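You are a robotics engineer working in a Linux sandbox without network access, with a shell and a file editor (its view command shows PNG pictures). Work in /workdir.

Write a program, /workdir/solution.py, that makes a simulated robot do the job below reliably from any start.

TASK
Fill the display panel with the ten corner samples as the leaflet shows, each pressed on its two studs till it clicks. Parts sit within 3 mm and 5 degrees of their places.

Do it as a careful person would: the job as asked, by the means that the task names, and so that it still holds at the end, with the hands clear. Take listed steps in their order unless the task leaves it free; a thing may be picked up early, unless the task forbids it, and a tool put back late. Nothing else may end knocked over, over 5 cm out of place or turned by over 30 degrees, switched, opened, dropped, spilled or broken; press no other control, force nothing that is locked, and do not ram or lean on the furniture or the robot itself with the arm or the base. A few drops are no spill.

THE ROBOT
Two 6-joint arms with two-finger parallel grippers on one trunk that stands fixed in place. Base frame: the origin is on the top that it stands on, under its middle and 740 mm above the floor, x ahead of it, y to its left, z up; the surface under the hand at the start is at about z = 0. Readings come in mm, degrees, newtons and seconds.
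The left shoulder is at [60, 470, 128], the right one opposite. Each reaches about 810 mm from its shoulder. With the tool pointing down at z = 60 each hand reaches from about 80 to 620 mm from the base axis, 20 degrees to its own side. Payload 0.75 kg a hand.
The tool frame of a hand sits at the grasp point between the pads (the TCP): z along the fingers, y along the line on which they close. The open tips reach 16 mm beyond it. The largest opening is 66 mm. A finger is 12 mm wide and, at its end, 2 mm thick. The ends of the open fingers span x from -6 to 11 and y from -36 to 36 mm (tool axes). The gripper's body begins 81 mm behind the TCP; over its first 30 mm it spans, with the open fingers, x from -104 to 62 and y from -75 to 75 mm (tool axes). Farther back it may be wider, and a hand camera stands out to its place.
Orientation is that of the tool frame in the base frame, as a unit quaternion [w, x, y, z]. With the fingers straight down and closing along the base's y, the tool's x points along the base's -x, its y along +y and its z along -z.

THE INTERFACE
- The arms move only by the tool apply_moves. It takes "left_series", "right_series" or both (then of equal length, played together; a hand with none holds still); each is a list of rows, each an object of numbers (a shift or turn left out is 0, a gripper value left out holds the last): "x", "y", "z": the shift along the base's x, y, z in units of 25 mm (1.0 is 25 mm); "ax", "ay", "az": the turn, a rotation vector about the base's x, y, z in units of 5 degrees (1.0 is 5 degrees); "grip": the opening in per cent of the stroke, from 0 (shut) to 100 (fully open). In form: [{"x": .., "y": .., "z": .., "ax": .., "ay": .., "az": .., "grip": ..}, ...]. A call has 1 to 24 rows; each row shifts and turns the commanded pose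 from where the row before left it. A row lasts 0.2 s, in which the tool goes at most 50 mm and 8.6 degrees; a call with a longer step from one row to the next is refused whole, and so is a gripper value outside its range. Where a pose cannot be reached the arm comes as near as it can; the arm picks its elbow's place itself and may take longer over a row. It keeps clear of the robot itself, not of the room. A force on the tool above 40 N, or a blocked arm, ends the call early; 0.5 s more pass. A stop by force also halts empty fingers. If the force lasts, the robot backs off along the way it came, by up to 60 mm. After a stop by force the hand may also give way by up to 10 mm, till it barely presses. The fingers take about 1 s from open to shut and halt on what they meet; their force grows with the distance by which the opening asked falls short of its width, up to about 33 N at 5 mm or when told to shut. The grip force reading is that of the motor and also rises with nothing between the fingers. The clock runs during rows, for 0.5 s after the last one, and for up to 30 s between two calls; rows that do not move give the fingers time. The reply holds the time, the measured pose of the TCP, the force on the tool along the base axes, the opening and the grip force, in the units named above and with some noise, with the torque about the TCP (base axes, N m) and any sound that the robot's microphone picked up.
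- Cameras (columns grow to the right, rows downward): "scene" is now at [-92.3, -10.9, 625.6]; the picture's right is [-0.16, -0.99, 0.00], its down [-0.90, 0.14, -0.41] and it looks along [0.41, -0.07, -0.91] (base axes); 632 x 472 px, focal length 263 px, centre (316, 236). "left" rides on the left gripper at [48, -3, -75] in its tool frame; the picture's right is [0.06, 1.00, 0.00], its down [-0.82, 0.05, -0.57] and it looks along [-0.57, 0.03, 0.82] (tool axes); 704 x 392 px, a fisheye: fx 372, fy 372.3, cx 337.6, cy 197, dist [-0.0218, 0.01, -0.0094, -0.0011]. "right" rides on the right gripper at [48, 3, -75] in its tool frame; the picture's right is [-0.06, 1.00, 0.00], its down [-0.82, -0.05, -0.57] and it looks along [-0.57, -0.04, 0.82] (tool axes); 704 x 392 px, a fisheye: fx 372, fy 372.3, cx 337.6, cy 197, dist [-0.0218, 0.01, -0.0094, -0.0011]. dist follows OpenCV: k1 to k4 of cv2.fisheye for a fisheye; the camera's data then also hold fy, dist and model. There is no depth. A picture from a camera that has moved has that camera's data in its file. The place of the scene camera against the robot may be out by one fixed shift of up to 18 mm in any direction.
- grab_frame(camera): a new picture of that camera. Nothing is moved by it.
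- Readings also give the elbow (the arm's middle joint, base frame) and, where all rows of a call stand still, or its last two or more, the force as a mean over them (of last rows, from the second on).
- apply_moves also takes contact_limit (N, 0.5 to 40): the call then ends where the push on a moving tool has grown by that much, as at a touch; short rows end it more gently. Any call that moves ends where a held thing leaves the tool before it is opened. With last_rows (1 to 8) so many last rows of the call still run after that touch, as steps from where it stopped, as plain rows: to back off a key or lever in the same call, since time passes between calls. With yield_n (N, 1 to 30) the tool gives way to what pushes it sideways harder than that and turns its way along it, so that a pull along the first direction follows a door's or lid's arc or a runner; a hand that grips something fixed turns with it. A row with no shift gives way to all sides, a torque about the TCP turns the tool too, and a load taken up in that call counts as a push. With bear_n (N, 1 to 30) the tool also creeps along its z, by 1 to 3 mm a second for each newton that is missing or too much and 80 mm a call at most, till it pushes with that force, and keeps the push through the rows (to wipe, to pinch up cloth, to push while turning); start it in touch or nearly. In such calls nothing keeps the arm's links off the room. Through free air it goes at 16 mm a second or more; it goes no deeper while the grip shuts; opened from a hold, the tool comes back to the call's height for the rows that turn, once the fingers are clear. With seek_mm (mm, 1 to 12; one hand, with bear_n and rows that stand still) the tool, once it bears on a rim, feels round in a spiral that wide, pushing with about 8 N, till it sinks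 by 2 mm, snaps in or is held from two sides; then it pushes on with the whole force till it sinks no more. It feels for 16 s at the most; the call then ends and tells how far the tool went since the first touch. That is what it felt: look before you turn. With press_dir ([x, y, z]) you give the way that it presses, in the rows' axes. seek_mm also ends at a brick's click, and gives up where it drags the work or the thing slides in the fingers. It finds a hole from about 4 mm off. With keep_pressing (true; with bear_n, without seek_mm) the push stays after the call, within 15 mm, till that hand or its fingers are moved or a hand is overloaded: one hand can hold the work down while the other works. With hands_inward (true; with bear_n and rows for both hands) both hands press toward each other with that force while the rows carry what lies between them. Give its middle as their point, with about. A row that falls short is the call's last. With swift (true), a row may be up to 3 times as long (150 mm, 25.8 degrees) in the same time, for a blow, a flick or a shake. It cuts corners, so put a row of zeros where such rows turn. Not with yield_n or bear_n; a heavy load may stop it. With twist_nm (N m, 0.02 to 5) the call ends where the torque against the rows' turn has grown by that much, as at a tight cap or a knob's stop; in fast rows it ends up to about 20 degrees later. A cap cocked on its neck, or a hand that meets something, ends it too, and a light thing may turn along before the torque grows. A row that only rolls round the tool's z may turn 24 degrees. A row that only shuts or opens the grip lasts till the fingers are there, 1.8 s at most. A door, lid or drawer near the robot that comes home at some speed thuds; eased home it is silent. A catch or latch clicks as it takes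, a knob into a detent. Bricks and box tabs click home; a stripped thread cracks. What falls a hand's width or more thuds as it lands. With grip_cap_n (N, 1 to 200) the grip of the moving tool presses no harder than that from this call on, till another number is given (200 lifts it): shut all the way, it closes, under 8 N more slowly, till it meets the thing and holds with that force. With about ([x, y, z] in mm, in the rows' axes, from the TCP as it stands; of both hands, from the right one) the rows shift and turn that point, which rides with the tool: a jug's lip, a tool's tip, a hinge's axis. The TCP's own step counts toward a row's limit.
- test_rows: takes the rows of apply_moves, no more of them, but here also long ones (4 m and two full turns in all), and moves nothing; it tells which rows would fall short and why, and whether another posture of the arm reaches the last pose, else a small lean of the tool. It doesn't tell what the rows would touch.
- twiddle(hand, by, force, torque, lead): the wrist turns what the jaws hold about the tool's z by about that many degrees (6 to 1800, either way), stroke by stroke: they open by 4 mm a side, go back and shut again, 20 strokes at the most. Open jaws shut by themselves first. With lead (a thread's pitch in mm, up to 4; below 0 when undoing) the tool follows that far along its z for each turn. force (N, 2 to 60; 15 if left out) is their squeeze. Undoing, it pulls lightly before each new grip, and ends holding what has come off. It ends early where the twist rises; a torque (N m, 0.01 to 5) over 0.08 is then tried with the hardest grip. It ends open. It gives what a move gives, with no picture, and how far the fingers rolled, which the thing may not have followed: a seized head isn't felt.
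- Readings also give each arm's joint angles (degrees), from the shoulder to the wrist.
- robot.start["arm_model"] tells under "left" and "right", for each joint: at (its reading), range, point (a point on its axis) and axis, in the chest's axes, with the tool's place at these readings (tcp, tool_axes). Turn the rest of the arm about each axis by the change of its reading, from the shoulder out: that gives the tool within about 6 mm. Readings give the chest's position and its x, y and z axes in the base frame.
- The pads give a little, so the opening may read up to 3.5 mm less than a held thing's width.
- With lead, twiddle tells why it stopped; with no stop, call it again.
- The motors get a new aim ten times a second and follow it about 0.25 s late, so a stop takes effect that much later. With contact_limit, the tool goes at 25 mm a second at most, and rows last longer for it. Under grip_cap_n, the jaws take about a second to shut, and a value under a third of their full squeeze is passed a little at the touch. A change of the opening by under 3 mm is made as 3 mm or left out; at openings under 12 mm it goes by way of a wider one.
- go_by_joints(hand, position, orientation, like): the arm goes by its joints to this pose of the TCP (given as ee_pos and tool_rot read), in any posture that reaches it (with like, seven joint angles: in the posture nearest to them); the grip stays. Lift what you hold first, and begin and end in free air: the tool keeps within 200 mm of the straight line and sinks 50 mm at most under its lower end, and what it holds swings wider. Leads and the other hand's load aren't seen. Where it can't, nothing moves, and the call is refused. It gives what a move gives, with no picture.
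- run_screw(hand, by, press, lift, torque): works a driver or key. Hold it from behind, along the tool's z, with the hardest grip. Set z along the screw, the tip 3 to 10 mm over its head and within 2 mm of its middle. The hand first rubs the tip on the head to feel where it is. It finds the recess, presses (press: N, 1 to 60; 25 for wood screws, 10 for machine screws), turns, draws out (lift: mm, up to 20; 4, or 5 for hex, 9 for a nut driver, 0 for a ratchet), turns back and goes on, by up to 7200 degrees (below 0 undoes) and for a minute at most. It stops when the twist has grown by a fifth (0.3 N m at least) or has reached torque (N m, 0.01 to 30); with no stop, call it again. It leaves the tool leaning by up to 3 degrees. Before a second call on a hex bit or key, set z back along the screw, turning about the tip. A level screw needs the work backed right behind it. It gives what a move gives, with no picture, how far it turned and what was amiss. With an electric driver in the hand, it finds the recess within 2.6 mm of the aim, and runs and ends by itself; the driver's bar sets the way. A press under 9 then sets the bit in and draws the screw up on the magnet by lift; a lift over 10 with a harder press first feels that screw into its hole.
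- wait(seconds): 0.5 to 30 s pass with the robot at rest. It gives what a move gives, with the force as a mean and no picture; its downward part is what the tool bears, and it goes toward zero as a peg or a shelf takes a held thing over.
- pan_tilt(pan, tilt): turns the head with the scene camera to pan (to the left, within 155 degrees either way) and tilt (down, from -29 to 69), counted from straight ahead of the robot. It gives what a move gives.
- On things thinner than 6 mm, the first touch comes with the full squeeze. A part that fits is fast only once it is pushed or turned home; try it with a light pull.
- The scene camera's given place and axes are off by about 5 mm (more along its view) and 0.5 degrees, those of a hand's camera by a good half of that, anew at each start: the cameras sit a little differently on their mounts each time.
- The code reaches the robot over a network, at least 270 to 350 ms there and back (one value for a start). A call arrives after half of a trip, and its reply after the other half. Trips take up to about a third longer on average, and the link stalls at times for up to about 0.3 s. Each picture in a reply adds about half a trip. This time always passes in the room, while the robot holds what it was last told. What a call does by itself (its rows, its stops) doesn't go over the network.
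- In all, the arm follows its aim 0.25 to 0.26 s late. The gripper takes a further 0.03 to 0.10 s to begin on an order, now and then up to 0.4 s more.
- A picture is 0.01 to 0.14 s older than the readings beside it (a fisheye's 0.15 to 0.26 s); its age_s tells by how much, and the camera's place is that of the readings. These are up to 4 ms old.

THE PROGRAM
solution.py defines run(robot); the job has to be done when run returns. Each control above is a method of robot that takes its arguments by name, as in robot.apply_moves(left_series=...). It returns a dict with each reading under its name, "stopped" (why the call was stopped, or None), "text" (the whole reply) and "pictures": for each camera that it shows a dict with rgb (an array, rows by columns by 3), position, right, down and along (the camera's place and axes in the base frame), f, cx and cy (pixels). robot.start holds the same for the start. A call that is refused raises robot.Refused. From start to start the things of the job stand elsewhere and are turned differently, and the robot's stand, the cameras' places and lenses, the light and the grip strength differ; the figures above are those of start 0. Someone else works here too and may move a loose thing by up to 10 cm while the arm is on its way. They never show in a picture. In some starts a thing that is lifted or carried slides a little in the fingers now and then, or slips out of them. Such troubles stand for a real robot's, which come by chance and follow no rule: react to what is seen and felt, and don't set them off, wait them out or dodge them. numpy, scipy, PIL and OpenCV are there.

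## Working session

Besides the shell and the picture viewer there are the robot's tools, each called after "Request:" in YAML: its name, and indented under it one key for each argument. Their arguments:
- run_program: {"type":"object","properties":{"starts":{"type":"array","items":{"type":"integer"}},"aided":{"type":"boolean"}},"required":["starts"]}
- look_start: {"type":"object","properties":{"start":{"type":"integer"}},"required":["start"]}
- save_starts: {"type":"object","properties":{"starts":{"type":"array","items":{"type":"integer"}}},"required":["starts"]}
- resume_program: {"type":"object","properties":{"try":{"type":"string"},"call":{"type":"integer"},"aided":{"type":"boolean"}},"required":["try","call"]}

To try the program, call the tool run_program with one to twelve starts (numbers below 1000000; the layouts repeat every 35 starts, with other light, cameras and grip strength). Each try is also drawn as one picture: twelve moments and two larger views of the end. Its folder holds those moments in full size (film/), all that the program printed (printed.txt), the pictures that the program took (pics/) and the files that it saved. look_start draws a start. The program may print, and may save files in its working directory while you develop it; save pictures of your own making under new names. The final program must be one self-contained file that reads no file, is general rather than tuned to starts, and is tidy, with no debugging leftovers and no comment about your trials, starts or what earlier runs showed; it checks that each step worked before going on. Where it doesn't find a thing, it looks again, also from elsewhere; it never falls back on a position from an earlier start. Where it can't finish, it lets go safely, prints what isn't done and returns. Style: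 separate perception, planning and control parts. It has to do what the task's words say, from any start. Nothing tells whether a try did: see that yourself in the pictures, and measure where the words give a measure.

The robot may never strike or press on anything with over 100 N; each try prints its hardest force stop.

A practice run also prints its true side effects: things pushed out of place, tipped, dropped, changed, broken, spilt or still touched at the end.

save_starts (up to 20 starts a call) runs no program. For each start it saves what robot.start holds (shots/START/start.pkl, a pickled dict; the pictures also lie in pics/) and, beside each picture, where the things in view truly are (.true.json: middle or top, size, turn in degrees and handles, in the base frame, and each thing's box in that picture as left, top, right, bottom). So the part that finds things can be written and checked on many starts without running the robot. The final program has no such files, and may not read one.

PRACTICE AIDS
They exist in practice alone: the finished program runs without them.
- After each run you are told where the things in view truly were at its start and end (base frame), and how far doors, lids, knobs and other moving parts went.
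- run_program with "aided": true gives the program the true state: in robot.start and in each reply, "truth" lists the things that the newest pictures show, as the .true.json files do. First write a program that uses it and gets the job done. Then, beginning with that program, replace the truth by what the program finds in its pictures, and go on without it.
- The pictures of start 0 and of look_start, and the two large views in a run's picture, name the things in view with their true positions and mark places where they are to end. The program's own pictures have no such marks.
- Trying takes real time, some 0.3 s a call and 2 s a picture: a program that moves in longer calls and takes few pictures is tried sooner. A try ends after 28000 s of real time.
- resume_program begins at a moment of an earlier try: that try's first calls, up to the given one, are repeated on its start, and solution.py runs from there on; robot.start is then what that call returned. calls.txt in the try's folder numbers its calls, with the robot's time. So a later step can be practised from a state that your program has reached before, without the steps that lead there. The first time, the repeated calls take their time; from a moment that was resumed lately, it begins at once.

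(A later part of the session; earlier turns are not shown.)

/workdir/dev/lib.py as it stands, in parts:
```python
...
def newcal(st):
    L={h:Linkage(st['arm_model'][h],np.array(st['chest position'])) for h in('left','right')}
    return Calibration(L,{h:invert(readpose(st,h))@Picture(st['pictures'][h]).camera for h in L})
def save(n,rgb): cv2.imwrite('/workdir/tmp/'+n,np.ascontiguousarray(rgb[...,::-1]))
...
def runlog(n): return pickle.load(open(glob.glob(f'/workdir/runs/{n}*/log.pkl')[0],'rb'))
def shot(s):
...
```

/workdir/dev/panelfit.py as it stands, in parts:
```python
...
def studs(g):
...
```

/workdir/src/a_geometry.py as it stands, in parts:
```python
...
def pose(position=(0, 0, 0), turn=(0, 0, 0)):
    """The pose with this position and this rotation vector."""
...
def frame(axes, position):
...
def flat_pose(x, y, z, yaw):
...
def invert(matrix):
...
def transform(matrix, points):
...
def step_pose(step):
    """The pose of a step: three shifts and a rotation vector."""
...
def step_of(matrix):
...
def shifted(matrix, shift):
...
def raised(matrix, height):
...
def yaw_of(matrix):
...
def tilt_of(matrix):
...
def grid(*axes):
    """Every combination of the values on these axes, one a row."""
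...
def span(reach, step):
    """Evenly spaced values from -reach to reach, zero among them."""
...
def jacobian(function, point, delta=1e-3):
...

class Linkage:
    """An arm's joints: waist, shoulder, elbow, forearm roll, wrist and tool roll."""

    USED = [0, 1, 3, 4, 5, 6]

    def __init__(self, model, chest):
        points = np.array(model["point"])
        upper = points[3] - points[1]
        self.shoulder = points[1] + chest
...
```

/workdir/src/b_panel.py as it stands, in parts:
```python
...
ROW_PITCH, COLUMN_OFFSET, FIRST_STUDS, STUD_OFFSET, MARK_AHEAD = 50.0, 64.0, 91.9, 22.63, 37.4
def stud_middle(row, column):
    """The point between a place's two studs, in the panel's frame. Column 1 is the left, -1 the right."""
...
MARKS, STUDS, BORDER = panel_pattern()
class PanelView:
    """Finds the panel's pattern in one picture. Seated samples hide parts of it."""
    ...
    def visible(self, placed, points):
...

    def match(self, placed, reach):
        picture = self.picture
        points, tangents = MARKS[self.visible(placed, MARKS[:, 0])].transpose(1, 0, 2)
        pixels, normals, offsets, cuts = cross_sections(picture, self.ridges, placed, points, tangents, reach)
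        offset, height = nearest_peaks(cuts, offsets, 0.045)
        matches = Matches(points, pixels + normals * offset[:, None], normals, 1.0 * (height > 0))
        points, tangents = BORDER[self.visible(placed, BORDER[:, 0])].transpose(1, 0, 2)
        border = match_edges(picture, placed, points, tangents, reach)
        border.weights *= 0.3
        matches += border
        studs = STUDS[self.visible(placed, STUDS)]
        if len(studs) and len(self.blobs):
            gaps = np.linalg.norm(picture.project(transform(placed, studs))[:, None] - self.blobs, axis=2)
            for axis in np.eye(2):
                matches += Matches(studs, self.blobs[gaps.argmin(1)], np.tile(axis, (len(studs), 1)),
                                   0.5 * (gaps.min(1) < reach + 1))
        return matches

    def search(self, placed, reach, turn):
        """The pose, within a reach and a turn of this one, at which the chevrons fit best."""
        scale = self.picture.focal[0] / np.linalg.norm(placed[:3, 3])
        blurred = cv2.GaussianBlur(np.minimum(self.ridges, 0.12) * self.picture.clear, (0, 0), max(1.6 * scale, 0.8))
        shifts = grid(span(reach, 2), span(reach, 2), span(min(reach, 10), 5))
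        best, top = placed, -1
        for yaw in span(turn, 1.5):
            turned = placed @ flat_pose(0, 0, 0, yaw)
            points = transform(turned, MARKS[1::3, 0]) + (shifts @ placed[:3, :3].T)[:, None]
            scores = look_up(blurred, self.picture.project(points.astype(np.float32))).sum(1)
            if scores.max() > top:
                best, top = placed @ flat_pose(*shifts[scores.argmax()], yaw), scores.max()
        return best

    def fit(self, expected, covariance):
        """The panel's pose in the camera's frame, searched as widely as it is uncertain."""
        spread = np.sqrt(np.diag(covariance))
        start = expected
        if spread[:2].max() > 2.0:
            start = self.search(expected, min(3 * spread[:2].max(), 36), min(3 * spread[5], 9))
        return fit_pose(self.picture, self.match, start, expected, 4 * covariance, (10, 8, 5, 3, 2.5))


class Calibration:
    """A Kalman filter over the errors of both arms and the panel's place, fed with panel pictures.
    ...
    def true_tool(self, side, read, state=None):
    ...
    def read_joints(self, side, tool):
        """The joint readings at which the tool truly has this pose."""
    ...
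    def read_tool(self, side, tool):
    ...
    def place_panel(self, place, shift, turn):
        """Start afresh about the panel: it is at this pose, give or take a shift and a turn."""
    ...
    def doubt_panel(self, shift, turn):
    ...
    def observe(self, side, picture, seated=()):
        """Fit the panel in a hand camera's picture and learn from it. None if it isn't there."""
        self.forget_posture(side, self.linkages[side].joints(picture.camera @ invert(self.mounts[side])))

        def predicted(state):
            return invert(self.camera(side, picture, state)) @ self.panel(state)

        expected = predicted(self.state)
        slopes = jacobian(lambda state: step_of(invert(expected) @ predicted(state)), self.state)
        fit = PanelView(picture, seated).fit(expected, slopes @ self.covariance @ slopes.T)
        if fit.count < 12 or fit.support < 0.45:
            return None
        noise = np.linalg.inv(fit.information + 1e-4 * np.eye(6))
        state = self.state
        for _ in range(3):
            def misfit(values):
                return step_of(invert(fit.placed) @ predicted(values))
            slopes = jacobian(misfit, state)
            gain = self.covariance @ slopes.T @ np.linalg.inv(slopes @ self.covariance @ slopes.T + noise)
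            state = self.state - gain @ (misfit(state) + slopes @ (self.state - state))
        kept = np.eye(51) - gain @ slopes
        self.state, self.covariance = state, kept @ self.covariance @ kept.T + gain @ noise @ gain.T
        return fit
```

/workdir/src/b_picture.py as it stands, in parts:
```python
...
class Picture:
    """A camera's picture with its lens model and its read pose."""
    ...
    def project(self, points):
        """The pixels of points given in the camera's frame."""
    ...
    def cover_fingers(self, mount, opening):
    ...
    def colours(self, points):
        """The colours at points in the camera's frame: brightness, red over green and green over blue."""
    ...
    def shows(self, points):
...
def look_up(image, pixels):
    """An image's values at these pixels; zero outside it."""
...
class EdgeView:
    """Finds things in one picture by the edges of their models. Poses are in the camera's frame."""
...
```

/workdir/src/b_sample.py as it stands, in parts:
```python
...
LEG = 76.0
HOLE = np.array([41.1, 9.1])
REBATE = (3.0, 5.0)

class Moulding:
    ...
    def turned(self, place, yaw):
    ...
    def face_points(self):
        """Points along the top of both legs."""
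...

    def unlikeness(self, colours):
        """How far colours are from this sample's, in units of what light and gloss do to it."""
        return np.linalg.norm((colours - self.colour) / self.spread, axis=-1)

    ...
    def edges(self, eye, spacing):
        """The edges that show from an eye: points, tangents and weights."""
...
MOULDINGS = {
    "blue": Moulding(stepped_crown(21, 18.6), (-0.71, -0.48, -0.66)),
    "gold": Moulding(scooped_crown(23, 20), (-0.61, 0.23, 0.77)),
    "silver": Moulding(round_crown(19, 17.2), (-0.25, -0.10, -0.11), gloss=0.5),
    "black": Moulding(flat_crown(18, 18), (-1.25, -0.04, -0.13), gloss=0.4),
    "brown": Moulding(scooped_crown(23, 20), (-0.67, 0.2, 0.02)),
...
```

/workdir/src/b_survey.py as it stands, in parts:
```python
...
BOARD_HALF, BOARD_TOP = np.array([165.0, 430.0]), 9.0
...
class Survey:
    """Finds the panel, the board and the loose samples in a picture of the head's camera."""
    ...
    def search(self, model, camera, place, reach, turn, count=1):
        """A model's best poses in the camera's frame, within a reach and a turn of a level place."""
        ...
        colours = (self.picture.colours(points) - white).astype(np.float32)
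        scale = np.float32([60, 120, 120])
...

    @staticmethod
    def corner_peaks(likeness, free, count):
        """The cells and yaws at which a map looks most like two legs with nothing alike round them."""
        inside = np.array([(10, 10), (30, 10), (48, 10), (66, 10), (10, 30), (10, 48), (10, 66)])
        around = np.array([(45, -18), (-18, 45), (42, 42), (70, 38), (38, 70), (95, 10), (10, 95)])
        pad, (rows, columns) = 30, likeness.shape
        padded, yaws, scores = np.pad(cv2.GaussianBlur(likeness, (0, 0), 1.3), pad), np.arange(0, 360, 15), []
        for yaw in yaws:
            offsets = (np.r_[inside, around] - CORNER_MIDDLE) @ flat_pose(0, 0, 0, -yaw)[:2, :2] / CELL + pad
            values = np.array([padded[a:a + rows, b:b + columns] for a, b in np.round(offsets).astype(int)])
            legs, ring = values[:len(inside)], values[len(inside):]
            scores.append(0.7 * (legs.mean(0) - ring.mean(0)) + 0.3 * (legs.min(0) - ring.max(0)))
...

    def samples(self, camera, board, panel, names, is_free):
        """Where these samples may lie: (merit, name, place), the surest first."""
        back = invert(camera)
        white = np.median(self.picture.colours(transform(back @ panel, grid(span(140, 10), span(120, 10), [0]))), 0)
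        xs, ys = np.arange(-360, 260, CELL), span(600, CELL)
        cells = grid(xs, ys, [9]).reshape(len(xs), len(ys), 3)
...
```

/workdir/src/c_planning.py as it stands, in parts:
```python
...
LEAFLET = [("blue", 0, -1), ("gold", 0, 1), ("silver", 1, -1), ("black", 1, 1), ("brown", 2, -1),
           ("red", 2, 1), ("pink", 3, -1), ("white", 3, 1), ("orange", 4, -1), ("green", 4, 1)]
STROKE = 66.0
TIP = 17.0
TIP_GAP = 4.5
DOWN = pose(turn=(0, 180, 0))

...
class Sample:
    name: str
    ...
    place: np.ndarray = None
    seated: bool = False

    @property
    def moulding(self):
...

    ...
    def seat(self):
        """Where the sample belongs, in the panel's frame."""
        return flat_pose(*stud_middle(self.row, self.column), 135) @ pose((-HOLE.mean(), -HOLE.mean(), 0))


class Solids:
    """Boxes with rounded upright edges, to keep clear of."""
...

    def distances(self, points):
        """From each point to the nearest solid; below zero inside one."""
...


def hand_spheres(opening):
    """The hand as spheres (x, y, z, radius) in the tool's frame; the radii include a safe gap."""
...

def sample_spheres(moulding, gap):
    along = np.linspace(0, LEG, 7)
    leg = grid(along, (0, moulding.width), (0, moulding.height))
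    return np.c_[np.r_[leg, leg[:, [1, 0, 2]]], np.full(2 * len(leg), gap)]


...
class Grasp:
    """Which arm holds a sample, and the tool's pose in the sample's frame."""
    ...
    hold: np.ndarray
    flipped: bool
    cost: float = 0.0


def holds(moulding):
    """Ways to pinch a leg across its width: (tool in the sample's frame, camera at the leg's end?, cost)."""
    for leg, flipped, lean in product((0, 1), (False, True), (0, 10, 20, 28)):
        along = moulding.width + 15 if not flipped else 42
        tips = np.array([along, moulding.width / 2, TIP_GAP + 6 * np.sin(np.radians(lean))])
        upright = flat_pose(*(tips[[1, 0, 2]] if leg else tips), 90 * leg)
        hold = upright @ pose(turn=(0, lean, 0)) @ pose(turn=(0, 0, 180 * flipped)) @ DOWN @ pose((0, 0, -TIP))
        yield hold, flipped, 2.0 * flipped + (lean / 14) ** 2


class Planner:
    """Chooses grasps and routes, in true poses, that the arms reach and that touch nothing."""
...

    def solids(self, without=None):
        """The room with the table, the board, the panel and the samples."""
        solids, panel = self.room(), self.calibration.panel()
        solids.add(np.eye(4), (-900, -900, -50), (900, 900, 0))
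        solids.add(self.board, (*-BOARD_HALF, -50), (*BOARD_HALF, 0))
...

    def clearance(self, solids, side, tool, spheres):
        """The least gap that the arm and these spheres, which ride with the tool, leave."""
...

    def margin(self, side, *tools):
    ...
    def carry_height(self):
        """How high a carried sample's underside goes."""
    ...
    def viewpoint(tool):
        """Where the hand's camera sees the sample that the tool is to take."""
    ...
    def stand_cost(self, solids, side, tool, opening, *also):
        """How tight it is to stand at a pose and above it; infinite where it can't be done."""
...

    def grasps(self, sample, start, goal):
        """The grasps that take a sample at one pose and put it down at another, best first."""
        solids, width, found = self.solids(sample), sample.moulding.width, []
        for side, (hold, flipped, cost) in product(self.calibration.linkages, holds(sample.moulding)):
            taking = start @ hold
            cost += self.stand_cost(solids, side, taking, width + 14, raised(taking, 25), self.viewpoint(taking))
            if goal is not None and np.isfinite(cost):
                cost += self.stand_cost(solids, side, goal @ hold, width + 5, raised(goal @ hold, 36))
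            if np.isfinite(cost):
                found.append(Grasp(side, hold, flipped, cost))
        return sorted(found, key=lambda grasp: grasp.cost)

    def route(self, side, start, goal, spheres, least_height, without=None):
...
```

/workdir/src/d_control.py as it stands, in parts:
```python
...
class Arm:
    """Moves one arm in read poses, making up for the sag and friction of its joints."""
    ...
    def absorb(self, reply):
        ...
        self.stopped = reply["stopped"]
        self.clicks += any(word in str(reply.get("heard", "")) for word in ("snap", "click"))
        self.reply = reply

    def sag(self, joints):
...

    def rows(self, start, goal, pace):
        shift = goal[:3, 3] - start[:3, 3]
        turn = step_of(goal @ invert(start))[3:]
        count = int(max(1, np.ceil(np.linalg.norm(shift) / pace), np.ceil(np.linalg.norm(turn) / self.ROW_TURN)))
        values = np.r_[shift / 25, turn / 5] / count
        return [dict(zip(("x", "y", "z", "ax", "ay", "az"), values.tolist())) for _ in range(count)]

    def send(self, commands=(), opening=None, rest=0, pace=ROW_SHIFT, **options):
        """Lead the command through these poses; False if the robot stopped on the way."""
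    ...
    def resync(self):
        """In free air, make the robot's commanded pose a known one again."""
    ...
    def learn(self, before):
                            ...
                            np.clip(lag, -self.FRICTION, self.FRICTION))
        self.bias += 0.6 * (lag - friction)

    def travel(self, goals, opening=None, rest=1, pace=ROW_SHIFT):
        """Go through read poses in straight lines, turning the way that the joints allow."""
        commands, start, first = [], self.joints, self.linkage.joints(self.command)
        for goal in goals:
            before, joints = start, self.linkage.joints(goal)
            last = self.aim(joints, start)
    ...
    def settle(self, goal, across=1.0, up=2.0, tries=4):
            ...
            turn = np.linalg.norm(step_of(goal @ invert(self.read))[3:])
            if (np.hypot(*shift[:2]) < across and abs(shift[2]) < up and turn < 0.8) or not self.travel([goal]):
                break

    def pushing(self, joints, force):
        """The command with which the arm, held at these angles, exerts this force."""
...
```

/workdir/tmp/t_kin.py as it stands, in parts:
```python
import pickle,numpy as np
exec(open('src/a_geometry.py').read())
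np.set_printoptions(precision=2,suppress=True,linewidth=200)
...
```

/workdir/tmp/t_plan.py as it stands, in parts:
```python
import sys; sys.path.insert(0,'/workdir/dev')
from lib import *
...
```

```bash
cd /workdir; cat > tmp/v1.py <<'E'
import sys; sys.path.insert(0,'/workdir/dev')
from lib import *
n=0
for f in sorted(glob.glob('runs/*/log.pkl')):
    L=pickle.load(open(f,'rb'))
    for e in L:
        if e[0]=='test_rows' and n<3: n+=1; print(f,e[-1])
L=runlog('017'); k=0
for i,(c,a,r) in enumerate(L):
    if 'out of reach' in r.get('text','') and k<2: k+=1; print(i,r['stopped'],r['text'][:420].replace('\n','|'),[x for x in r if not x.startswith(('left','right'))])
print([round(L[i+1][2]['t']-L[i][2]['t'],1) for i in range(40,58) if 't' in L[i][2] and 't' in L[i+1][2]],[L[i][0][:4] for i in range(41,59)])
print(L[42][2].keys(), L[42][2]['pictures']['right'].get('age_s'))
print(Linkage(L[0][2]['arm_model']['left'],np.array(L[0][2]['chest position'])).limits.tolist())
E
OMP_NUM_THREADS=1 timeout 100 python tmp/v1.py; cat tmp/t_plan.py; grep -l test_rows runs/*/calls.txt
```

```text
261 None t: 589.6|left_ee_pos: [196.5, 419.8, 83.6]|left_tool_rot: [0.085, 0.44, 0.893, -0.048]|left_contact_force: [0.0, -0.8, 2.5]|left_torque: [0.02, 0.07, -0.04]|left_width: 66.0|left_gripper_force: 0.1|left_joint angles: [9.0, -43.8, 0.0, 154.6, 9.2, 61.8, -47.3]|left_elbow: [-103.1, 496.0, 386.0]|left hand out of reach, approached as far as the arm can: row 11 (row 11: the arm would meet the robot's body; short by 7.0 m ['stopped', 'text', 't', 'chest position', 'chest axes', 'head pan, tilt', 'truth', 'pictures']
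266 None t: 594.7|left_ee_pos: [210.0, 400.4, 41.9]|left_tool_rot: [0.08, 0.437, 0.895, -0.046]|left_contact_force: [0.6, 0.4, 2.4]|left_torque: [0.04, 0.07, -0.01]|left_width: 31.0|left_gripper_force: 0.1|left_joint angles: [16.8, -31.9, 0.0, 157.8, 9.3, 46.2, -41.3]|left_elbow: [-43.1, 500.9, 414.0]|left hand out of reach, approached as far as the arm can: row 3 (row 3: the arm would meet the robot's body; short by 8.0 mm a ['stopped', 'text', 't', 'chest position', 'chest axes', 'head pan, tilt', 'truth', 'pictures']
[4.3, 1.2, 1.2, 1.4, 1.1, 1.4] ['appl', 'grab', 'appl', 'grab', 'appl', 'appl', 'appl', 'grab', 'appl', 'grab', 'appl', 'grab', 'appl', 'grab', 'appl', 'appl', 'appl', 'appl']
dict_keys(['stopped', 'text', 'taken', 'truth', 'pictures']) 0.201
[[-175.0, 175.0], [-104.0, 70.0], [2.0, 178.0], [-175.0, 175.0], [-105.0, 126.0], [-175.0, 175.0]]
import sys; sys.path.insert(0,'/workdir/dev')
from lib import *
from collections import Counter
cnt=Counter()
for s in range(35):
    st=pickle.load(open(f'shots/{s}/start.pkl','rb')); C=newcal(st)
    Tt={t['name'].split()[0]:t for t in json.load(open(f'shots/{s}/pics/000_scene.true.json'))['things']}
    C.place_panel(flat_pose(*Tt['display']['centre'][:2],25,0),1,1)
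    S=[Sample(*l) for l in LEAFLET]
    for x in S:
        x.place=truepose(Tt[x.name]); 
        if Tt[x.name]['tilt']: x.place[2,3]=9
    P=Planner(C,S); P.board=flat_pose(*Tt['display']['centre'][:2],9,0); out=[]; t0=time.time()
    for x in S:
        g=P.grasps(x,x.place,C.panel()@x.seat)
        if not g: out.append(f'{x.name}:NONE({len(P.grasps(x,x.place,None))})')
        else:
            b=g[0]; lean=round(180-tilt_of(b.hold)); cnt[x.name,b.side[0],b.flipped,lean]+=1
            if b.cost>5: out.append(f'{x.name}:{b.side[0]}{int(b.flipped)}/{lean}/{b.cost:.1f}')
        x.seated=True
    if out: print(s,*out)
print(round(time.time()-t0,1),' '.join(f'{k[0]}-{k[1]}{int(k[2])}/{k[3]}:{v}' for k,v in sorted(cnt.items())))
runs/004_start0/calls.txt
```

```bash
cd /workdir; grep -n test_rows runs/004_start0/calls.txt | head -3 | cut -c1-300; head -c 1500 runs/004_start0/printed.txt | tail -c 900; echo; grep -n -i "short\|reach" runs/004_start0/printed.txt | head -5 | cut -c1-600; OMP_NUM_THREADS=1 timeout 400 python tmp/t_plan.py
```

```text
23:23 30.7 s test_rows
ze': [107.0, 69.0, 18.0], 'yaw': -91.0, 'tilt': 0, 'foot_top_z': [9.0, 27.0]}, {'name': 'green corner sample', 'centre': [253.0, -240.0, 18.0], 'size': [107.0, 68.0, 18.0], 'yaw': -92.0, 'tilt': 0, 'foot_top_z': [9.0, 27.0]}, {'name': 'blue corner sample', 'centre': [202.0, -476.0, 14.0], 'size': [107.0, 69.0, 19.0], 'yaw': 124.0, 'tilt': 10, 'foot_top_z': [-7.0, 34.0]}, {'name': 'silver corner sample', 'centre': [509.0, -399.0, 18.0], 'size': [107.0, 67.0, 17.0], 'yaw': 51.0, 'tilt': 0, 'foot_top_z': [9.0, 26.0]}, {'name': 'brown corner sample', 'centre': [92.0, 172.0, 10.0], 'size': [107.0, 70.0, 20.0], 'yaw': -32.0, 'tilt': 0, 'foot_top_z': [0.0, 20.0]}, {'name': 'pink corner sample', 'centre': [289.0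, 346.0, 18.0], 'size': [107.0, 66.0, 17.0], 'yaw': -75.0, 'tilt': 0, 'foot_top_z': [9.0, 26.0]}, {'name': 'orange corner sample', 'centre': [463.0, -240.0, 18.0], 'size': [107.0, 69.0, 1
55:{'stopped': None, 'text': 'right hand would fall short: row 1 (row 1: the arm is stretched; short by 77.0 mm and 0.0 degrees; no clear posture reaches the last pose from here)', 'right hand would fall short': 'row 1 (row 1: the arm is stretched; short by 77.0 mm and 0.0 degrees; no clear posture reaches the last pose from here)', 'truth': [{'name': 'gold corner sample', 'centre': [452.0, 347.0, 19.0], 'size': [107.0, 70.0, 20.0], 'yaw': 98.0, 'tilt': 0, 'foot_top_z': [9.0, 29.0]}, {'name': 'black corner sample', 'centre': [464.0, 210.0, 18.0], 'size': [107.0, 66.0, 18.0], 'yaw': -89.0, 'til
4 pink:l1/10/5.5
9 pink:NONE(8)
12 pink:l1/10/5.5
14 pink:NONE(8)
15 gold:NONE(3) pink:NONE(7)
17 gold:NONE(3)
22 gold:NONE(8)
23 brown:NONE(9)
28 gold:NONE(6)
2.7 black-l0/0:34 black-l1/10:1 blue-r0/0:28 blue-r1/0:7 brown-l0/20:25 brown-l1/10:8 brown-r0/20:1 gold-l1/0:24 gold-l1/10:7 green-r0/0:2 green-r0/10:23 green-r1/10:10 orange-r0/0:35 pink-l0/10:21 pink-l1/10:11 red-r0/0:1 red-r0/10:34 silver-r0/0:30 silver-r0/10:3 silver-r1/10:2 white-l0/0:34 white-l0/10:1
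```

```bash
cd /workdir; python - <<'E'
def edit(f,*pairs):
    s=open(f).read()
    for a,b in pairs:
        assert a in s,(f,a)
        s=s.replace(a,b)
    open(f,'w').write(s)
edit('src/a_geometry.py',('''class Linkage:''','''def spread_about(pivot, spread):
    """The covariance of a thing's steps, when it shifts and turns by this much in a pivot's frame."""
    slopes = jacobian(lambda step: step_of(pivot @ step_pose(step) @ invert(pivot)), np.zeros(6))
    return slopes @ np.diag(spread) ** 2 @ slopes.T


class Linkage:'''))
edit('src/b_panel.py',('''        shifts = grid(span(reach, 2), span(reach, 2), span(min(reach, 10), 5))
''','''        for blob in self.blobs.round().astype(int).tolist():
            cv2.circle(studs, blob, int(2 * scale + 1), 0.15, -1)
        shifts = grid(span(reach, 2), span(reach, 2), span(min(reach / 3, 10), 5))
'''),('''        for blob in self.blobs''','''        studs = np.zeros_like(blurred)
        for blob in self.blobs'''),('''            points = transform(turned, MARKS[1::3, 0]) + (shifts @ placed[:3, :3].T)[:, None]
            scores = look_up(blurred, self.picture.project(points.astype(np.float32))).sum(1)
''','''            scores = 0
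            for image, pattern in ((blurred, marks), (studs, STUDS[self.visible(placed, STUDS)])):
                points = transform(turned, pattern) + (shifts @ placed[:3, :3].T)[:, None]
                scores += look_up(image, self.picture.project(points.astype(np.float32))).sum(1)
'''),('''        best, top = placed, -1
''','''        marks = MARKS[1::3, 0] if reach > 12 else MARKS[self.visible(placed, MARKS[:, 0]), 0]
        best, top = placed, -1
'''),('''        start = expected
        if spread[:2].max() > 2.0:
            start = self.search(expected, min(3 * spread[:2].max(), 36), min(3 * spread[5], 9))
''','''        start = self.search(expected, min(3 * spread[:2].max(), 36), min(3 * spread[5], 9))
'''),('''        fit = PanelView(picture, seated).fit(expected, slopes @ self.covariance @ slopes.T)
        if fit.count < 12 or fit.support < 0.45:
            return None
        noise = np.linalg.inv(fit.information + 1e-4 * np.eye(6))
''','''        doubt = slopes @ self.covariance @ slopes.T
        fit = PanelView(picture, seated).fit(expected, doubt + np.diag([2.5, 2.5, 0, 0, 0, 0.5]) ** 2)
        if fit.count < 12 or fit.support < 0.5:
            return None
        noise = np.linalg.inv(fit.information + 1e-4 * np.eye(6))
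        surprise = step_of(invert(expected) @ fit.placed)
        if surprise @ np.linalg.solve(doubt + 4 * noise, surprise) > 25:
            self.doubt_panel(3, 0.6)
'''),('''    def match(self, placed, reach):''','''    def face_colour(self, placed):
        points = grid(span(140, 7), span(125, 7), [0])
        return np.median(self.picture.colours(transform(placed, points[self.visible(placed, points)])), 0)

    def match(self, placed, reach):'''))
edit('src/b_sample.py',('''HOLE = np.array([41.1, 9.1])
''','''HOLES = np.array([(41.1, 9.1, 0), (9.1, 41.1, 0)])
'''),('''    def unlikeness(''','''    def sole(self):
        """Points round the underside."""
        leg = grid(np.linspace(0, LEG, 20), (0, self.width - REBATE[0]), [0])
        return np.r_[leg, leg[:, [1, 0, 2]]]

    def unlikeness('''))
s=open('src/b_sample.py').read()
s+='''

class SampleView:
    """Finds a sample, lying or held, in one picture of a hand's camera."""

    REACHES = (6, 4, 2.5, 2)

    def __init__(self, picture, moulding):
        self.picture, self.moulding = picture, moulding
        self.edges = EdgeView(picture, spacing=2.5, shrink=2, blur=2.6)
        self.fit = None

    def keep_best(self, starts, covariance):
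        fits = [self.edges.fit(self.moulding, start, covariance(start), self.REACHES) for start in starts]
        self.fit = max(fits + [self.fit] * bool(self.fit), key=lambda fit: fit.support * min(fit.count, 70))

    def found(self, least):
        return self.fit.support > least and self.fit.count > 45

    def lying(self, camera, guess, reach, turn, rests):
        """The sample's place near a guess, or None. rests(place) gives the ways that it may rest there."""
        back, moulding = invert(camera), self.moulding

        def covariance(placed):
            sway = (1.2, 0.7, 0.7) if tilt_of(camera @ placed) < 0.5 else (2.5, 3, 3)
            return spread_about(pose(moulding.middle), (3, 3, *sway, 3))

        for reach, turn, count in ((reach, turn, 5), (4, 3, 3)):
            poses = [back @ moulding.turned(rest, yaw) for rest in rests(guess) for yaw in span(turn, 3)]
            shifts = grid(span(reach, 2), span(reach, 2), [0]) @ back[:3, :3].T
            self.keep_best([placed for _, placed in self.edges.search(moulding, poses, shifts, count)], covariance)
            guess = camera @ self.fit.placed
        return guess if self.found(0.6) else None

    def held(self, mount, hold):
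        """The tool's pose in the frame of the sample that it holds, or None. It was last seen at hold."""
        tool, pads = invert(mount), pose((0, 0, 10))
        covariance = spread_about(hold @ pads, (4, 1.5, 4, 1.5, 4, 1.0))
        for reach, turn, least in ((3, 3, 0.85), (12, 15, 0.65), (21, 39, 0.65)):
            poses = [tool @ pads @ pose(turn=(0, pitch, 0)) @ invert(hold @ pads) for pitch in span(turn, 1.5)]
            shifts = grid(span(reach, 1 + reach / 20), span(1.5, 1.5), span(reach * 0.8, 1.5)) @ tool[:3, :3].T
            starts = self.edges.search(self.moulding, poses, shifts, 3 if reach < 5 else 7)
            self.keep_best([placed for _, placed in starts], lambda _: covariance)
            if self.found(least):
                return invert(mount @ self.fit.placed)
        return None

    def has_own_colour(self, white):
        points = transform(self.fit.placed, self.moulding.face_points())
        colour = np.median(self.picture.colours(points[self.picture.shows(points)]), 0) - white
        nearest = min(other.unlikeness(colour) for other in MOULDINGS.values())
        return self.moulding.unlikeness(colour) < min(nearest + 1, 4.5)
'''
open('src/b_sample.py','w').write(s)
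edit('src/b_survey.py',('''def samples(self, camera, board, panel, names, is_free):''','''def samples(self, camera, board, white, names, is_free):'''),
('''        white = np.median(self.picture.colours(transform(back @ panel, grid(span(140, 10), span(120, 10), [0]))), 0)
''',''))
edit('src/c_planning.py',('''pose((-HOLE.mean(), -HOLE.mean(), 0))''','''pose(-HOLES.mean(0))'''),
('TIP_GAP = 4.5','TIP_GAP = 4.0'),
('''    seated: bool = False
''','''    seated: bool = False
    ruled_out: list = field(default_factory=list)
'''),
('''    def distances(self, points):''','''    def heights(self, points):
        """The top of the highest solid over each point."""
        backs, halves = np.array(self.backs), np.array(self.halves)
        local = points @ backs[:, :3, :3].transpose(0, 2, 1) + backs[:, None, :3, 3]
        inside = (np.abs(local[..., :2]) <= halves[:, None, :2]).all(2)
        return np.where(inside, points[:, 2] + halves[:, 2:] - local[..., 2], 0).max(0)

    def distances(self, points):'''),
('''def sample_spheres(moulding, gap):
    along = np.linspace(0, LEG, 7)
    leg = grid(along, (0, moulding.width), (0, moulding.height))
    return np.c_[np.r_[leg, leg[:, [1, 0, 2]]], np.full(2 * len(leg), gap)]
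''','''def laden_spheres(moulding, hold):
    """The hand and the sample in it."""
    leg = grid(np.linspace(0, LEG, 7), (0, moulding.width), (0, moulding.height))
    points = transform(invert(hold), np.r_[leg, leg[:, [1, 0, 2]]])
    return np.r_[hand_spheres(moulding.width), np.c_[points, np.full(len(points), 3)]]


def gap_between(first, second):
    """The least level distance between the middles of two samples' legs, given their places."""
    leg = grid(np.arange(10, LEG, 8), [10], [9])
    first, second = (transform(place, np.r_[leg, leg[:, [1, 0, 2]]])[:, :2] for place in (first, second))
    return np.linalg.norm(first[:, None] - second, axis=2).min()
'''),
('''    flipped: bool
    cost: float = 0.0
''','''    cost: float
'''),
('''    """Ways to pinch a leg across its width: (tool in the sample's frame, camera at the leg's end?, cost)."""
    for leg, flipped, lean in product((0, 1), (False, True), (0, 10, 20, 28)):
        along = moulding.width + 15 if not flipped else 42
''','''    """Ways to pinch a leg across its width: the tool's pose in the sample's frame, and a cost.

    A flipped hand has its camera over the leg's end, where it sees less of the other leg.
    """
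    ways = [(0, lean) for lean in (0, 10, 20, 28)] + [(14, 0), (14, 15), (0, -12)]
    for leg, flipped, (out, lean) in product((0, 1), (False, True), ways):
        along = out + (42 if flipped else moulding.width + 15)
'''),
('''TIP_GAP + 6 * np.sin(np.radians(lean))''','''TIP_GAP + 6 * np.sin(np.radians(abs(lean)))'''),
('''yield hold, flipped, 2.0 * flipped + (lean / 14) ** 2''','''yield hold, 2.0 * flipped + (lean / 14) ** 2 + out / 3 + 2.0 * (lean < 0)'''),
('''    def solids(self, without=None):
        """The room with the table, the board, the panel and the samples."""
        solids, panel = self.room(), self.calibration.panel()
''','''    def solids(self, without=None, with_room=True):
        """The table, the board, the panel and the samples."""
        solids, panel = self.room() if with_room else Solids(), self.calibration.panel()
'''),
('''    def clearance(''','''    def rests(self, sample, place):
        """The ways in which a sample may rest on what is under it, at about this place."""
        moulding, ground, found = sample.moulding, self.solids(sample, with_room=False), []
        level = flat_pose(*transform(place, moulding.middle)[:2], 0, yaw_of(place))
        sole = moulding.sole() - moulding.middle * (1, 1, 0)
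        for shift in ((0, 0, 0), (8, 0, 0), (-8, 0, 0), (0, 8, 0), (0, -8, 0)):
            heights = ground.heights(transform(level, sole + shift))
            plane = linprog((0, 0, 1), -np.c_[sole[:, :2], np.ones(len(sole))], -heights, bounds=(None, None)).x
            if all(np.abs((plane - other) * (20, 20, 1)).max() > 1.5 for other in found):
                found.append(plane)
        return [level @ pose((0, 0, z), np.degrees(np.arctan([along_y, -along_x, 0]))) @ pose(-moulding.middle * (1, 1, 0))
                for along_x, along_y, z in found]

    def assign(self, sightings):
        """Give each loose sample the surest sighting that no other sample has taken."""
        loose = {sample.name: sample for sample in self.samples if not sample.seated}
        taken = [self.calibration.panel() @ sample.seat for sample in self.samples if sample.seated]
        for sample in loose.values():
            sample.place = None
        for _, name, place in sightings:
            sample = loose[name]
            doubted = any(np.abs(step_of(invert(other) @ place)).max() < 14 for other in sample.ruled_out)
            if sample.place is None and not doubted and all(gap_between(place, other) > 15 for other in taken):
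                sample.place = self.rests(sample, place)[0]
                taken.append(place)

    def clearance('''),
('''    def grasps(self, sample, start, goal):
        """The grasps that take a sample at one pose and put it down at another, best first."""
        solids, width, found = self.solids(sample), sample.moulding.width, []
        for side, (hold, flipped, cost) in product(self.calibration.linkages, holds(sample.moulding)):
            taking = start @ hold
            cost += self.stand_cost(solids, side, taking, width + 14, raised(taking, 25), self.viewpoint(taking))
            if goal is not None and np.isfinite(cost):
                cost += self.stand_cost(solids, side, goal @ hold, width + 5, raised(goal @ hold, 36))
            if np.isfinite(cost):
                found.append(Grasp(side, hold, flipped, cost))
        return sorted(found, key=lambda grasp: grasp.cost)
''','''    def taking_cost(self, solids, sample, side, tool):
        return self.stand_cost(solids, side, tool, sample.moulding.width + 14, raised(tool, 25), self.viewpoint(tool))

    def leaving_cost(self, solids, sample, side, tool):
        return self.stand_cost(solids, side, tool, sample.moulding.width + 5, raised(tool, 36))

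    def grasps(self, sample, place):
        """The grasps that take a sample at a place, best first. One that can't seat it counts as a detour."""
        solids, seat, found = self.solids(sample), self.calibration.panel() @ sample.seat, []
        for side, (hold, cost) in product(self.calibration.linkages, holds(sample.moulding)):
            cost += self.taking_cost(solids, sample, side, place @ hold)
            if np.isfinite(cost):
                found.append(Grasp(side, hold, cost + min(self.leaving_cost(solids, sample, side, seat @ hold), DETOUR)))
        return sorted(found, key=lambda grasp: grasp.cost)

    def can_seat(self, sample, side, hold):
        seat = raised(self.calibration.panel() @ sample.seat, 3)
        return np.isfinite(self.leaving_cost(self.solids(sample), sample, side, seat @ hold))

    def spare_place(self, sample, side, hold):
        """A free place on the board where a held sample can be put down and then be taken to its seat."""
        solids, moulding, places = self.solids(sample), sample.moulding, []
        for x, y, yaw in grid(span(105, 35), np.r_[220:400:35, -220:-400:-35], span(165, 15)):
            place = self.board @ flat_pose(x, y, 0, 135 + yaw) @ pose(-moulding.middle * (1, 1, 0))
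            places.append((abs(yaw) / 3 + abs(y) / 10 + abs(x) / 10 + 30 * (y * sample.column < 0), place))
        for _, place in sorted(places, key=lambda pair: pair[0]):
            rim = transform(place, moulding.sole()[::7])
            if solids.heights(rim).min() < BOARD_TOP - 1 or solids.distances(rim + (0, 0, 16)).min() < 15.5:
                continue
            if self.leaving_cost(solids, sample, side, raised(place, 3) @ hold) < 3:
                if any(grasp.cost < 6 for grasp in self.grasps(sample, place)):
                    return place
        return None
'''),
('''TIP = 17.0
''','''TIP = 17.0
DETOUR = 30.0
'''))
edit('src/d_control.py',('''        self.clicks += any(''','''        if not self.stopped and self.side + " hand out of reach" in reply["text"]:
            self.stopped = "the pose is out of reach"
        self.clicks += any('''),
('''        self.bias += 0.6 * (lag - friction)
''','''        self.bias = np.clip(self.bias + 0.6 * (lag - friction), -1.2, 1.2)
'''),
('''        commands, start, first = [], self.joints, self.linkage.joints(self.command)
''','''        commands, start, first = [], self.joints, self.linkage.joints(self.command)
        self.bias *= np.exp(-np.abs(self.linkage.joints(goals[-1]) - start).max() / 60)
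'''),
('''            if (np.hypot(*shift[:2]) < across and abs(shift[2]) < up and turn < 0.8) or not self.travel([goal]):
                break
''','''            if np.hypot(*shift[:2]) < across and abs(shift[2]) < up and turn < 0.8:
                break
            if not self.travel([goal]):
                return False
        return True

    def reaches(self, goals):
        """Whether the robot can follow these read poses, without moving it."""
        rows, last = [], self.command
        for goal in goals:
            joints = self.linkage.joints(goal)
            for between in self.linkage.between(self.linkage.joints(last), joints + self.sag(joints), 45, 300):
                rows, last = rows + [self.row(last, between, 1)], between
        try:
            return "fall short" not in self.robot.test_rows(**{self.side + "_series": rows})["text"]
        except self.robot.Refused:
            return True
'''),
('''    def rows(self, start, goal, pace):
        shift = goal[:3, 3] - start[:3, 3]
        turn = step_of(goal @ invert(start))[3:]
        count = int(max(1, np.ceil(np.linalg.norm(shift) / pace), np.ceil(np.linalg.norm(turn) / self.ROW_TURN)))
        values = np.r_[shift / 25, turn / 5] / count
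        return [dict(zip(("x", "y", "z", "ax", "ay", "az"), values.tolist())) for _ in range(count)]
''','''    @staticmethod
    def row(start, goal, count):
        """One of so many equal rows from start to goal."""
        values = np.r_[(goal - start)[:3, 3] / 25, step_of(goal @ invert(start))[3:] / 5] / count
        return dict(zip(("x", "y", "z", "ax", "ay", "az"), values.tolist()))

    def rows(self, start, goal, pace):
        shift, turn = np.linalg.norm((goal - start)[:3, 3]), np.linalg.norm(step_of(goal @ invert(start))[3:])
        count = int(max(1, np.ceil(shift / pace), np.ceil(turn / self.ROW_TURN)))
        return [self.row(start, goal, count) for _ in range(count)]
'''))
s=open('src/d_control.py').read()
s+='''

class Setback(Exception):
    """A step did not work out."""


class Hand:
    """An arm and its camera, moved in true poses. A move that is stopped raises a Setback."""

    def __init__(self, arm, planner):
        self.arm, self.side, self.planner, self.calibration = arm, arm.side, planner, planner.calibration
        self.outward = np.sign(arm.linkage.shoulder[1])
        self.sample = self.hold = self.white = None
        self.parked = False

    @property
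    def tool(self):
        return self.calibration.true_tool(self.side, self.arm.read)

    def read(self, tool):
        return self.calibration.read_tool(self.side, tool)

    def check(self, arrived):
        self.parked = False
        if not arrived:
            raise Setback(f"the {self.side} hand was stopped: {self.arm.stopped}")

    def look(self):
        picture = Picture(self.arm.robot.grab_frame(camera=self.side)["pictures"][self.side])
        picture.cover_fingers(self.calibration.mount(self.side), self.arm.width + 0.8 * bool(self.sample))
        return picture

    def route(self, goal, height):
        spheres = laden_spheres(self.sample.moulding, self.hold) if self.sample else hand_spheres(STROKE)
        return [self.read(stop) for stop in self.planner.route(self.side, self.tool, goal, spheres, height, self.sample)]

    def go(self, goal, height=95.0, opening=None):
        """Travel to a pose, crossing at this height or above."""
        if not self.arm.in_step:
            self.arm.resync()
        self.check(self.arm.travel(self.route(goal, height), opening, rest=2))

    def move(self, goal, **options):
        self.check(self.arm.travel([self.read(goal)], **options))

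    def settle(self, goal, across, up, tries):
        self.check(self.arm.settle(self.read(goal), across, up, tries))

    def push(self, goal, force, pace=8.0):
        """Lean downward with this force on what holds the tool up at this pose."""
        joints = self.calibration.read_joints(self.side, goal)
        self.check(self.arm.send([self.arm.pushing(joints, (0, 0, -force))], rest=1, pace=pace))

    def grip(self, opening):
        self.check(self.arm.send(opening=opening))

    def rise(self, height, opening=None):
        """Go straight up, out of any contact."""
        arm, top = self.arm, self.arm.read[2, 3] + height
        self.parked = False
        for _ in range(3):
            if arm.in_step:
                arm.travel([raised(arm.read, top - arm.read[2, 3])], opening, pace=20)
            else:
                arm.send([raised(arm.command, top - arm.read[2, 3] + 8)], opening, pace=20)
            if arm.read[2, 3] > top - 10:
                break
        if not arm.in_step:
            arm.resync()

    def release(self, width):
        """Let go of the sample and rise, opening no wider than its neighbours allow."""
        arm, self.sample = self.arm, None
        arm.send([arm.linkage.tool(arm.joints + arm.sag(arm.joints))], opening=width + 6, rest=1)
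        self.rise(40, opening=width + 10)

    def park(self):
        if not self.parked:
            self.go(shifted(DOWN, (300, 400 * self.outward, 230)), opening=None if self.sample else STROKE)
            self.parked = True
'''
open('src/d_control.py','w').write(s)
E
cat > src/e_job.py <<'E'


# ======================================================================
# The job
# ======================================================================

class Job:
    """Takes the samples in the leaflet's order and presses each on its studs."""

    ATTEMPTS = 8
    HEAD_VIEWS = [(0, 58), (-25, 52), (25, 52), (0, 68)]
    PANEL_VIEWS = [((-65, 25, 145), 0, 0), ((45, 70, 75), -135, 0), ((-95, 50, 65), -45, -15)]

    def __init__(self, robot):
        self.robot = robot
        arms = {side: Arm(robot, side) for side in ("left", "right")}
        mounts = {side: invert(arm.read) @ Picture(robot.start["pictures"][side]).camera for side, arm in arms.items()}
        self.calibration = Calibration({side: arm.linkage for side, arm in arms.items()}, mounts)
        self.samples = [Sample(*step) for step in LEAFLET]
        self.planner = Planner(self.calibration, self.samples)
        self.hands = {side: Hand(arm, self.planner) for side, arm in arms.items()}
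        self.head_error = np.eye(4)
        self.head_view = None

    def seated(self):
        return [(sample.moulding, sample.seat) for sample in self.samples if sample.seated]

    def seat_of(self, sample):
        return self.calibration.panel() @ sample.seat

    # ---- Getting to know the table ----

    def look_over_table(self, view):
        if view != self.head_view:
            self.robot.pan_tilt(pan=view[0], tilt=view[1])
            self.head_view = view
        return Survey(Picture(self.robot.grab_frame(camera="scene")["pictures"]["scene"]))

    def prepare(self):
        """Find the panel and the board, and calibrate both arms and the head's camera on the panel."""
        for view in self.HEAD_VIEWS:
            survey = self.look_over_table(view)
            placed = survey.panel(survey.picture.camera)
            if placed is not None:
                break
        else:
            raise Setback("the panel is not in sight")
        self.calibration.place_panel(survey.picture.camera @ placed, 10, 0.5)
        panel = self.calibration.panel()
        board = invert(panel) @ survey.board(panel @ invert(placed), panel)
        self.planner.board = panel @ board
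        self.hands["right"].park()
        for hand in self.hands.values():
            self.calibrate(hand)
        self.planner.board = self.calibration.panel() @ board
        self.head_error = self.calibration.panel() @ invert(survey.picture.camera @ placed)

    def calibrate(self, hand):
        seen = 0
        for (x, y, z), yaw, lean in 2 * self.PANEL_VIEWS:
            above = self.calibration.panel() @ flat_pose(x, y * hand.outward, z, yaw * hand.outward)
            hand.go(above @ pose(turn=(0, 180 - lean, 0)), opening=STROKE)
            picture = hand.look()
            fit = self.calibration.observe(hand.side, picture)
            if fit:
                seen, hand.white = seen + 1, PanelView(picture).face_colour(fit.placed)
            if seen == len(self.PANEL_VIEWS):
                return hand.park()
        raise Setback(f"the {hand.side} camera doesn't find the panel")

    def survey(self, wanted):
        """With both arms aside, find the panel and the loose samples, until the wanted one is among them."""
        for hand in self.hands.values():
            hand.park()
        room = self.planner.room()
        for view in self.HEAD_VIEWS:
            survey = self.look_over_table(view)
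            camera = self.head_error @ survey.picture.camera
            placed = survey.panel(camera, self.seated())
            if placed is not None and np.abs(step_of(invert(camera @ placed) @ self.calibration.panel())[[0, 1, 5]]
                                             / (12, 12, 2)).max() > 1:
                self.calibration.place_panel(camera @ placed, 6, 1)
            white = PanelView(survey.picture, self.seated()).face_colour(invert(camera) @ self.calibration.panel())
            names = [sample.name for sample in self.samples if not sample.seated]
            self.planner.assign(survey.samples(camera, self.planner.board, white, names,
                                               lambda points: room.distances(points) > 5))
            if wanted.place is not None:
                return
        wanted.ruled_out.clear()
        raise Setback("it is not in sight")

    # ---- Taking a sample ----

    def choose_grasp(self, sample):
        for grasp in self.planner.grasps(sample, sample.place)[:8]:
            hand, tool = self.hands[grasp.side], sample.place @ grasp.hold
            for other in self.hands.values():
                if other is not hand:
                    other.park()
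            if hand.arm.reaches(hand.route(self.planner.viewpoint(tool), 95) + [hand.read(tool)]):
                return hand, grasp.hold
        raise Setback("no grasp reaches it")

    def find_lying(self, hand, sample, reach, turn):
        """Measure the sample's place with the hand's camera; whether it was there."""
        picture = hand.look()
        view = SampleView(picture, sample.moulding)
        place = view.lying(self.calibration.camera(hand.side, picture), sample.place, reach, turn,
                           lambda guess: self.planner.rests(sample, guess))
        if place is None or not view.has_own_colour(hand.white):
            return False
        sample.place = place
        return True

    def approach(self, sample):
        """Bring a hand over the sample, with a grasp that suits the sample's measured place."""
        for _ in range(3):
            hand, hold = self.choose_grasp(sample)
            hand.go(self.planner.viewpoint(sample.place @ hold), opening=STROKE)
            if not self.find_lying(hand, sample, 20, 18):
                hand.move(hand.tool @ pose((12, 0, -30)))
                if not self.find_lying(hand, sample, 32, 30):
                    sample.ruled_out.append(sample.place)
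                    raise Setback("it isn't where it was seen")
            if np.isfinite(self.planner.taking_cost(self.planner.solids(sample), sample, hand.side, sample.place @ hold)):
                return hand, hold
        raise Setback("no grasp suits it")

    def take(self, sample):
        """Pick the sample up and measure how it lies in the fingers."""
        hand, hold = self.approach(sample)
        width, above = sample.moulding.width, pose((0, 0, 22)) @ hold
        hand.move(sample.place @ above, opening=width + 14)
        hand.settle(sample.place @ above, 2.5, 4, 2)
        if not self.find_lying(hand, sample, 6, 3):
            raise Setback("it has gone from under the hand")
        hand.move(sample.place @ hold, pace=10)
        hand.settle(sample.place @ hold, 2.5, 2, 3)
        miss = np.abs(step_of(invert(sample.place @ hold) @ hand.tool)[:3])
        if (miss > (7, 5.5, 5)).any():
            raise Setback("the fingers don't get down beside it")
        hand.grip(0)
        if not width - 3.5 < hand.arm.width < width + 1.5:
            hand.release(width + 6)
            raise Setback("the fingers missed it")
        hand.sample, hand.hold = sample, invert(sample.place) @ hand.tool
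        hand.rise(30)
        self.measure_hold(hand)
        return hand

    def measure_hold(self, hand):
        """Update how the sample lies in the fingers; gives the picture."""
        picture = hand.look()
        hold = SampleView(picture, hand.sample.moulding).held(self.calibration.mount(hand.side), hand.hold)
        if hold is None or hand.arm.width < hand.sample.moulding.width - 5:
            raise Setback("it isn't seen in the fingers")
        hand.hold = hold
        return picture

    def carry(self, hand, place):
        """Carry the sample to just above a place."""
        over = raised(place, self.planner.carry_height() - place[2, 3]) @ hand.hold
        hand.go(over, height=over[2, 3])

    def put_down(self, hand):
        """Lay the held sample on a free part of the board."""
        sample = hand.sample
        place = self.planner.spare_place(sample, hand.side, hand.hold)
        if place is None:
            place = self.planner.rests(sample, sample.place)[0]
        self.carry(hand, place)
        hand.move(raised(place, 8) @ hand.hold, pace=15)
        hand.push(place @ hand.hold, 4)
        hand.release(sample.moulding.width + 4)
        sample.place = place

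    # ---- Seating a sample ----

    def sight_holes(self, hand):
        """From one picture: where the held sample's holes are against the feet of their studs."""
        sample, picture = hand.sample, self.measure_hold(hand)
        held = (sample.moulding, invert(self.calibration.panel()) @ hand.tool @ invert(hand.hold))
        if not self.calibration.observe(hand.side, picture, self.seated() + [held]):
            raise Setback("the panel isn't where it was")
        return self.holes(hand)

    def holes(self, hand):
        return transform(invert(self.seat_of(hand.sample)) @ hand.tool @ invert(hand.hold), HOLES) - HOLES

    def at_seat(self, hand, height):
        return raised(self.seat_of(hand.sample), height) @ hand.hold

    def set_on_studs(self, hand):
        """Line the holes up over the studs and lower the sample until it sits on them."""
        self.carry(hand, self.seat_of(hand.sample))
        self.sight_holes(hand)
        for _ in range(4):
            hand.move(self.at_seat(hand, 11), pace=12)
            hand.settle(self.at_seat(hand, 10), 1.2, 3, 2)
            self.sight_holes(hand)
            hand.settle(self.at_seat(hand, 9), 0.8, 3, 3)
            hand.push(self.at_seat(hand, 1), 6, pace=4)
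            if self.sight_holes(hand)[:, 2].max() < 3:
                return
            hand.arm.send(rest=6, bear_n=12, seek_mm=3, press_dir=[0, 0, -1])
            if self.sight_holes(hand)[:, 2].max() < 3:
                return
            hand.rise(15)
        raise Setback("it doesn't go on its studs")

    def press(self, hand, tool, forces):
        """Press harder and harder until it clicks; whether it did."""
        before = hand.arm.clicks
        for force in forces:
            hand.push(tool, force)
            if hand.arm.clicks > before or hand.arm.force[2] > 31:
                break
        return hand.arm.clicks > before

    def check_on_studs(self, hand, sample):
        """Look down at a sample that was let go on its studs."""
        picture = hand.look()
        self.calibration.observe(hand.side, picture, self.seated() + [(sample.moulding, sample.seat)])
        seat = self.seat_of(sample)
        place = SampleView(picture, sample.moulding).lying(self.calibration.camera(hand.side, picture), seat, 8, 6,
                                                           lambda guess: [raised(seat, 0.5)])
        if place is None or np.abs(transform(invert(seat) @ place, HOLES) - HOLES).max() > 3:
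            raise Setback("it doesn't sit on its studs")

    def press_with_fingertips(self, hand, sample):
        """Press the sample home with a fingertip over each stud; whether it clicked."""
        top = self.planner.pressing_pose(sample, hand.side, hand.tool)
        hand.go(raised(top, 14), height=0, opening=2 * STUD_OFFSET - 3)
        hand.settle(raised(top, 10), 1.5, 5, 2)
        hand.push(top, 4)
        clicked = self.press(hand, top, (22, 28, 34, 40))
        hand.push(top, 0, pace=20)
        hand.rise(25)
        self.calibration.doubt_panel(1, 0.2)
        return clicked

    def mount(self, sample):
        """One attempt at a sample, from where it lies to its click."""
        if sample.place is None:
            self.survey(sample)
        hand = self.take(sample)
        if not self.planner.can_seat(sample, hand.side, hand.hold):
            self.put_down(hand)
            hand = self.take(sample)
        clicks = hand.arm.clicks
        self.set_on_studs(hand)
        clicked = hand.arm.clicks > clicks or self.press(hand, hand.tool, (20, 27))
        hand.release(sample.moulding.width)
        self.calibration.doubt_panel(1, 0.2)
        self.check_on_studs(hand, sample)
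        if not (clicked or self.press_with_fingertips(hand, sample) or self.press_with_fingertips(hand, sample)):
            raise Setback("it doesn't click")
        sample.seated = True

    def recover(self):
        """After a setback: get clear, lay down what is still held, and forget where things were."""
        for hand in self.hands.values():
            if hand.parked:
                continue
            if hand.sample and hand.arm.width < hand.sample.moulding.width - 5:
                hand.sample = None
            hand.rise(max(0, 75 - hand.tool[2, 3]))
            if hand.sample:
                self.put_down(hand)

    def do(self):
        self.prepare()
        for sample in self.samples:
            for _ in range(self.ATTEMPTS):
                try:
                    self.mount(sample)
                    break
                except Setback as setback:
                    print(f"The {sample.name} sample: {setback}.")
                    self.recover()
                    sample.place = None
            else:
                return


def run(robot):
    job = Job(robot)
    try:
        job.do()
    except Setback as setback:
        print(f"Stopping: {setback}.")
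    for hand in job.hands.values():
        hand.park()
    missing = [sample.name for sample in job.samples if not sample.seated]
    print(f"Not on the panel: {', '.join(missing)}." if missing else "All ten samples have clicked onto the panel.")
E
python - <<'E'
s=open('/workdir/src/c_planning.py').read()
s=s.replace('''    def spare_place(''','''    def pressing_pose(self, sample, side, near):
        """The pose, easy to reach from one nearby, in which a fingertip rests on the sample over each stud."""
        middle = self.calibration.panel() @ pose(stud_middle(sample.row, sample.column) + (2, 0, sample.moulding.height))
        poses = [middle @ flat_pose(0, 0, 0, yaw) @ DOWN @ pose((-3, 0, -TIP)) for yaw in (0, 180)]
        roll = self.calibration.read_joints(side, near)[5]
        return min(poses, key=lambda tool: abs(self.calibration.read_joints(side, tool)[5] - roll)
                   + 360 * (self.margin(side, tool) < 3))

    def spare_place(''')
open('/workdir/src/c_planning.py','w').write(s)
E
cat > dev/build.py <<'E'
"""python dev/build.py [dev]: join the parts into solution.py (with 'dev': plus the logging harness)."""
import sys
ORDER=['a_geometry','b_picture','b_sample','b_panel','b_survey','c_planning','d_control','e_job']
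s=''.join(open(f'/workdir/src/{n}.py').read() for n in ORDER)
if sys.argv[1:]: s+='\n\n'+open('/workdir/dev/harness.py').read()+''.join('\n'+open(f).read() for f in sys.argv[2:])
open('/workdir/solution.py','w').write(s); compile(s,'solution.py','exec'); print(len(s.splitlines()),'lines')
E
cat > dev/harness.py <<'E'
import pickle, time, traceback
np.set_printoptions(precision=1,suppress=True,linewidth=220)
class Spy:
    def __init__(s,robot):
        s.robot=robot; s.start=robot.start; s.Refused=robot.Refused; s.log=[('start',{},robot.start)]; s.last=robot.start; s.out=open('trace.txt','w',buffering=1); s.job=None; s.t0=time.time()
    def __getattr__(s,n):
        f=getattr(s.robot,n)
        def g(**k):
            r=f(**k); s.log.append((n,dict(k),r))
            if 'left_ee_pos' in r: s.last=r
            if r.get('stopped') or r.get('heard') or 'short' in r['text']: s.say('   !',n,r.get('stopped') or '',r.get('heard') or '',[v for k,v in r.items() if 'short' in k or 'reach' in k] or '')
            return r
        return g
    def say(s,*a): print(f"{len(s.log)-1:3} {s.last['t']:5.0f}",*a,file=s.out)
    def truth(s,n):
        for t in s.log[-1][2].get('truth',[]):
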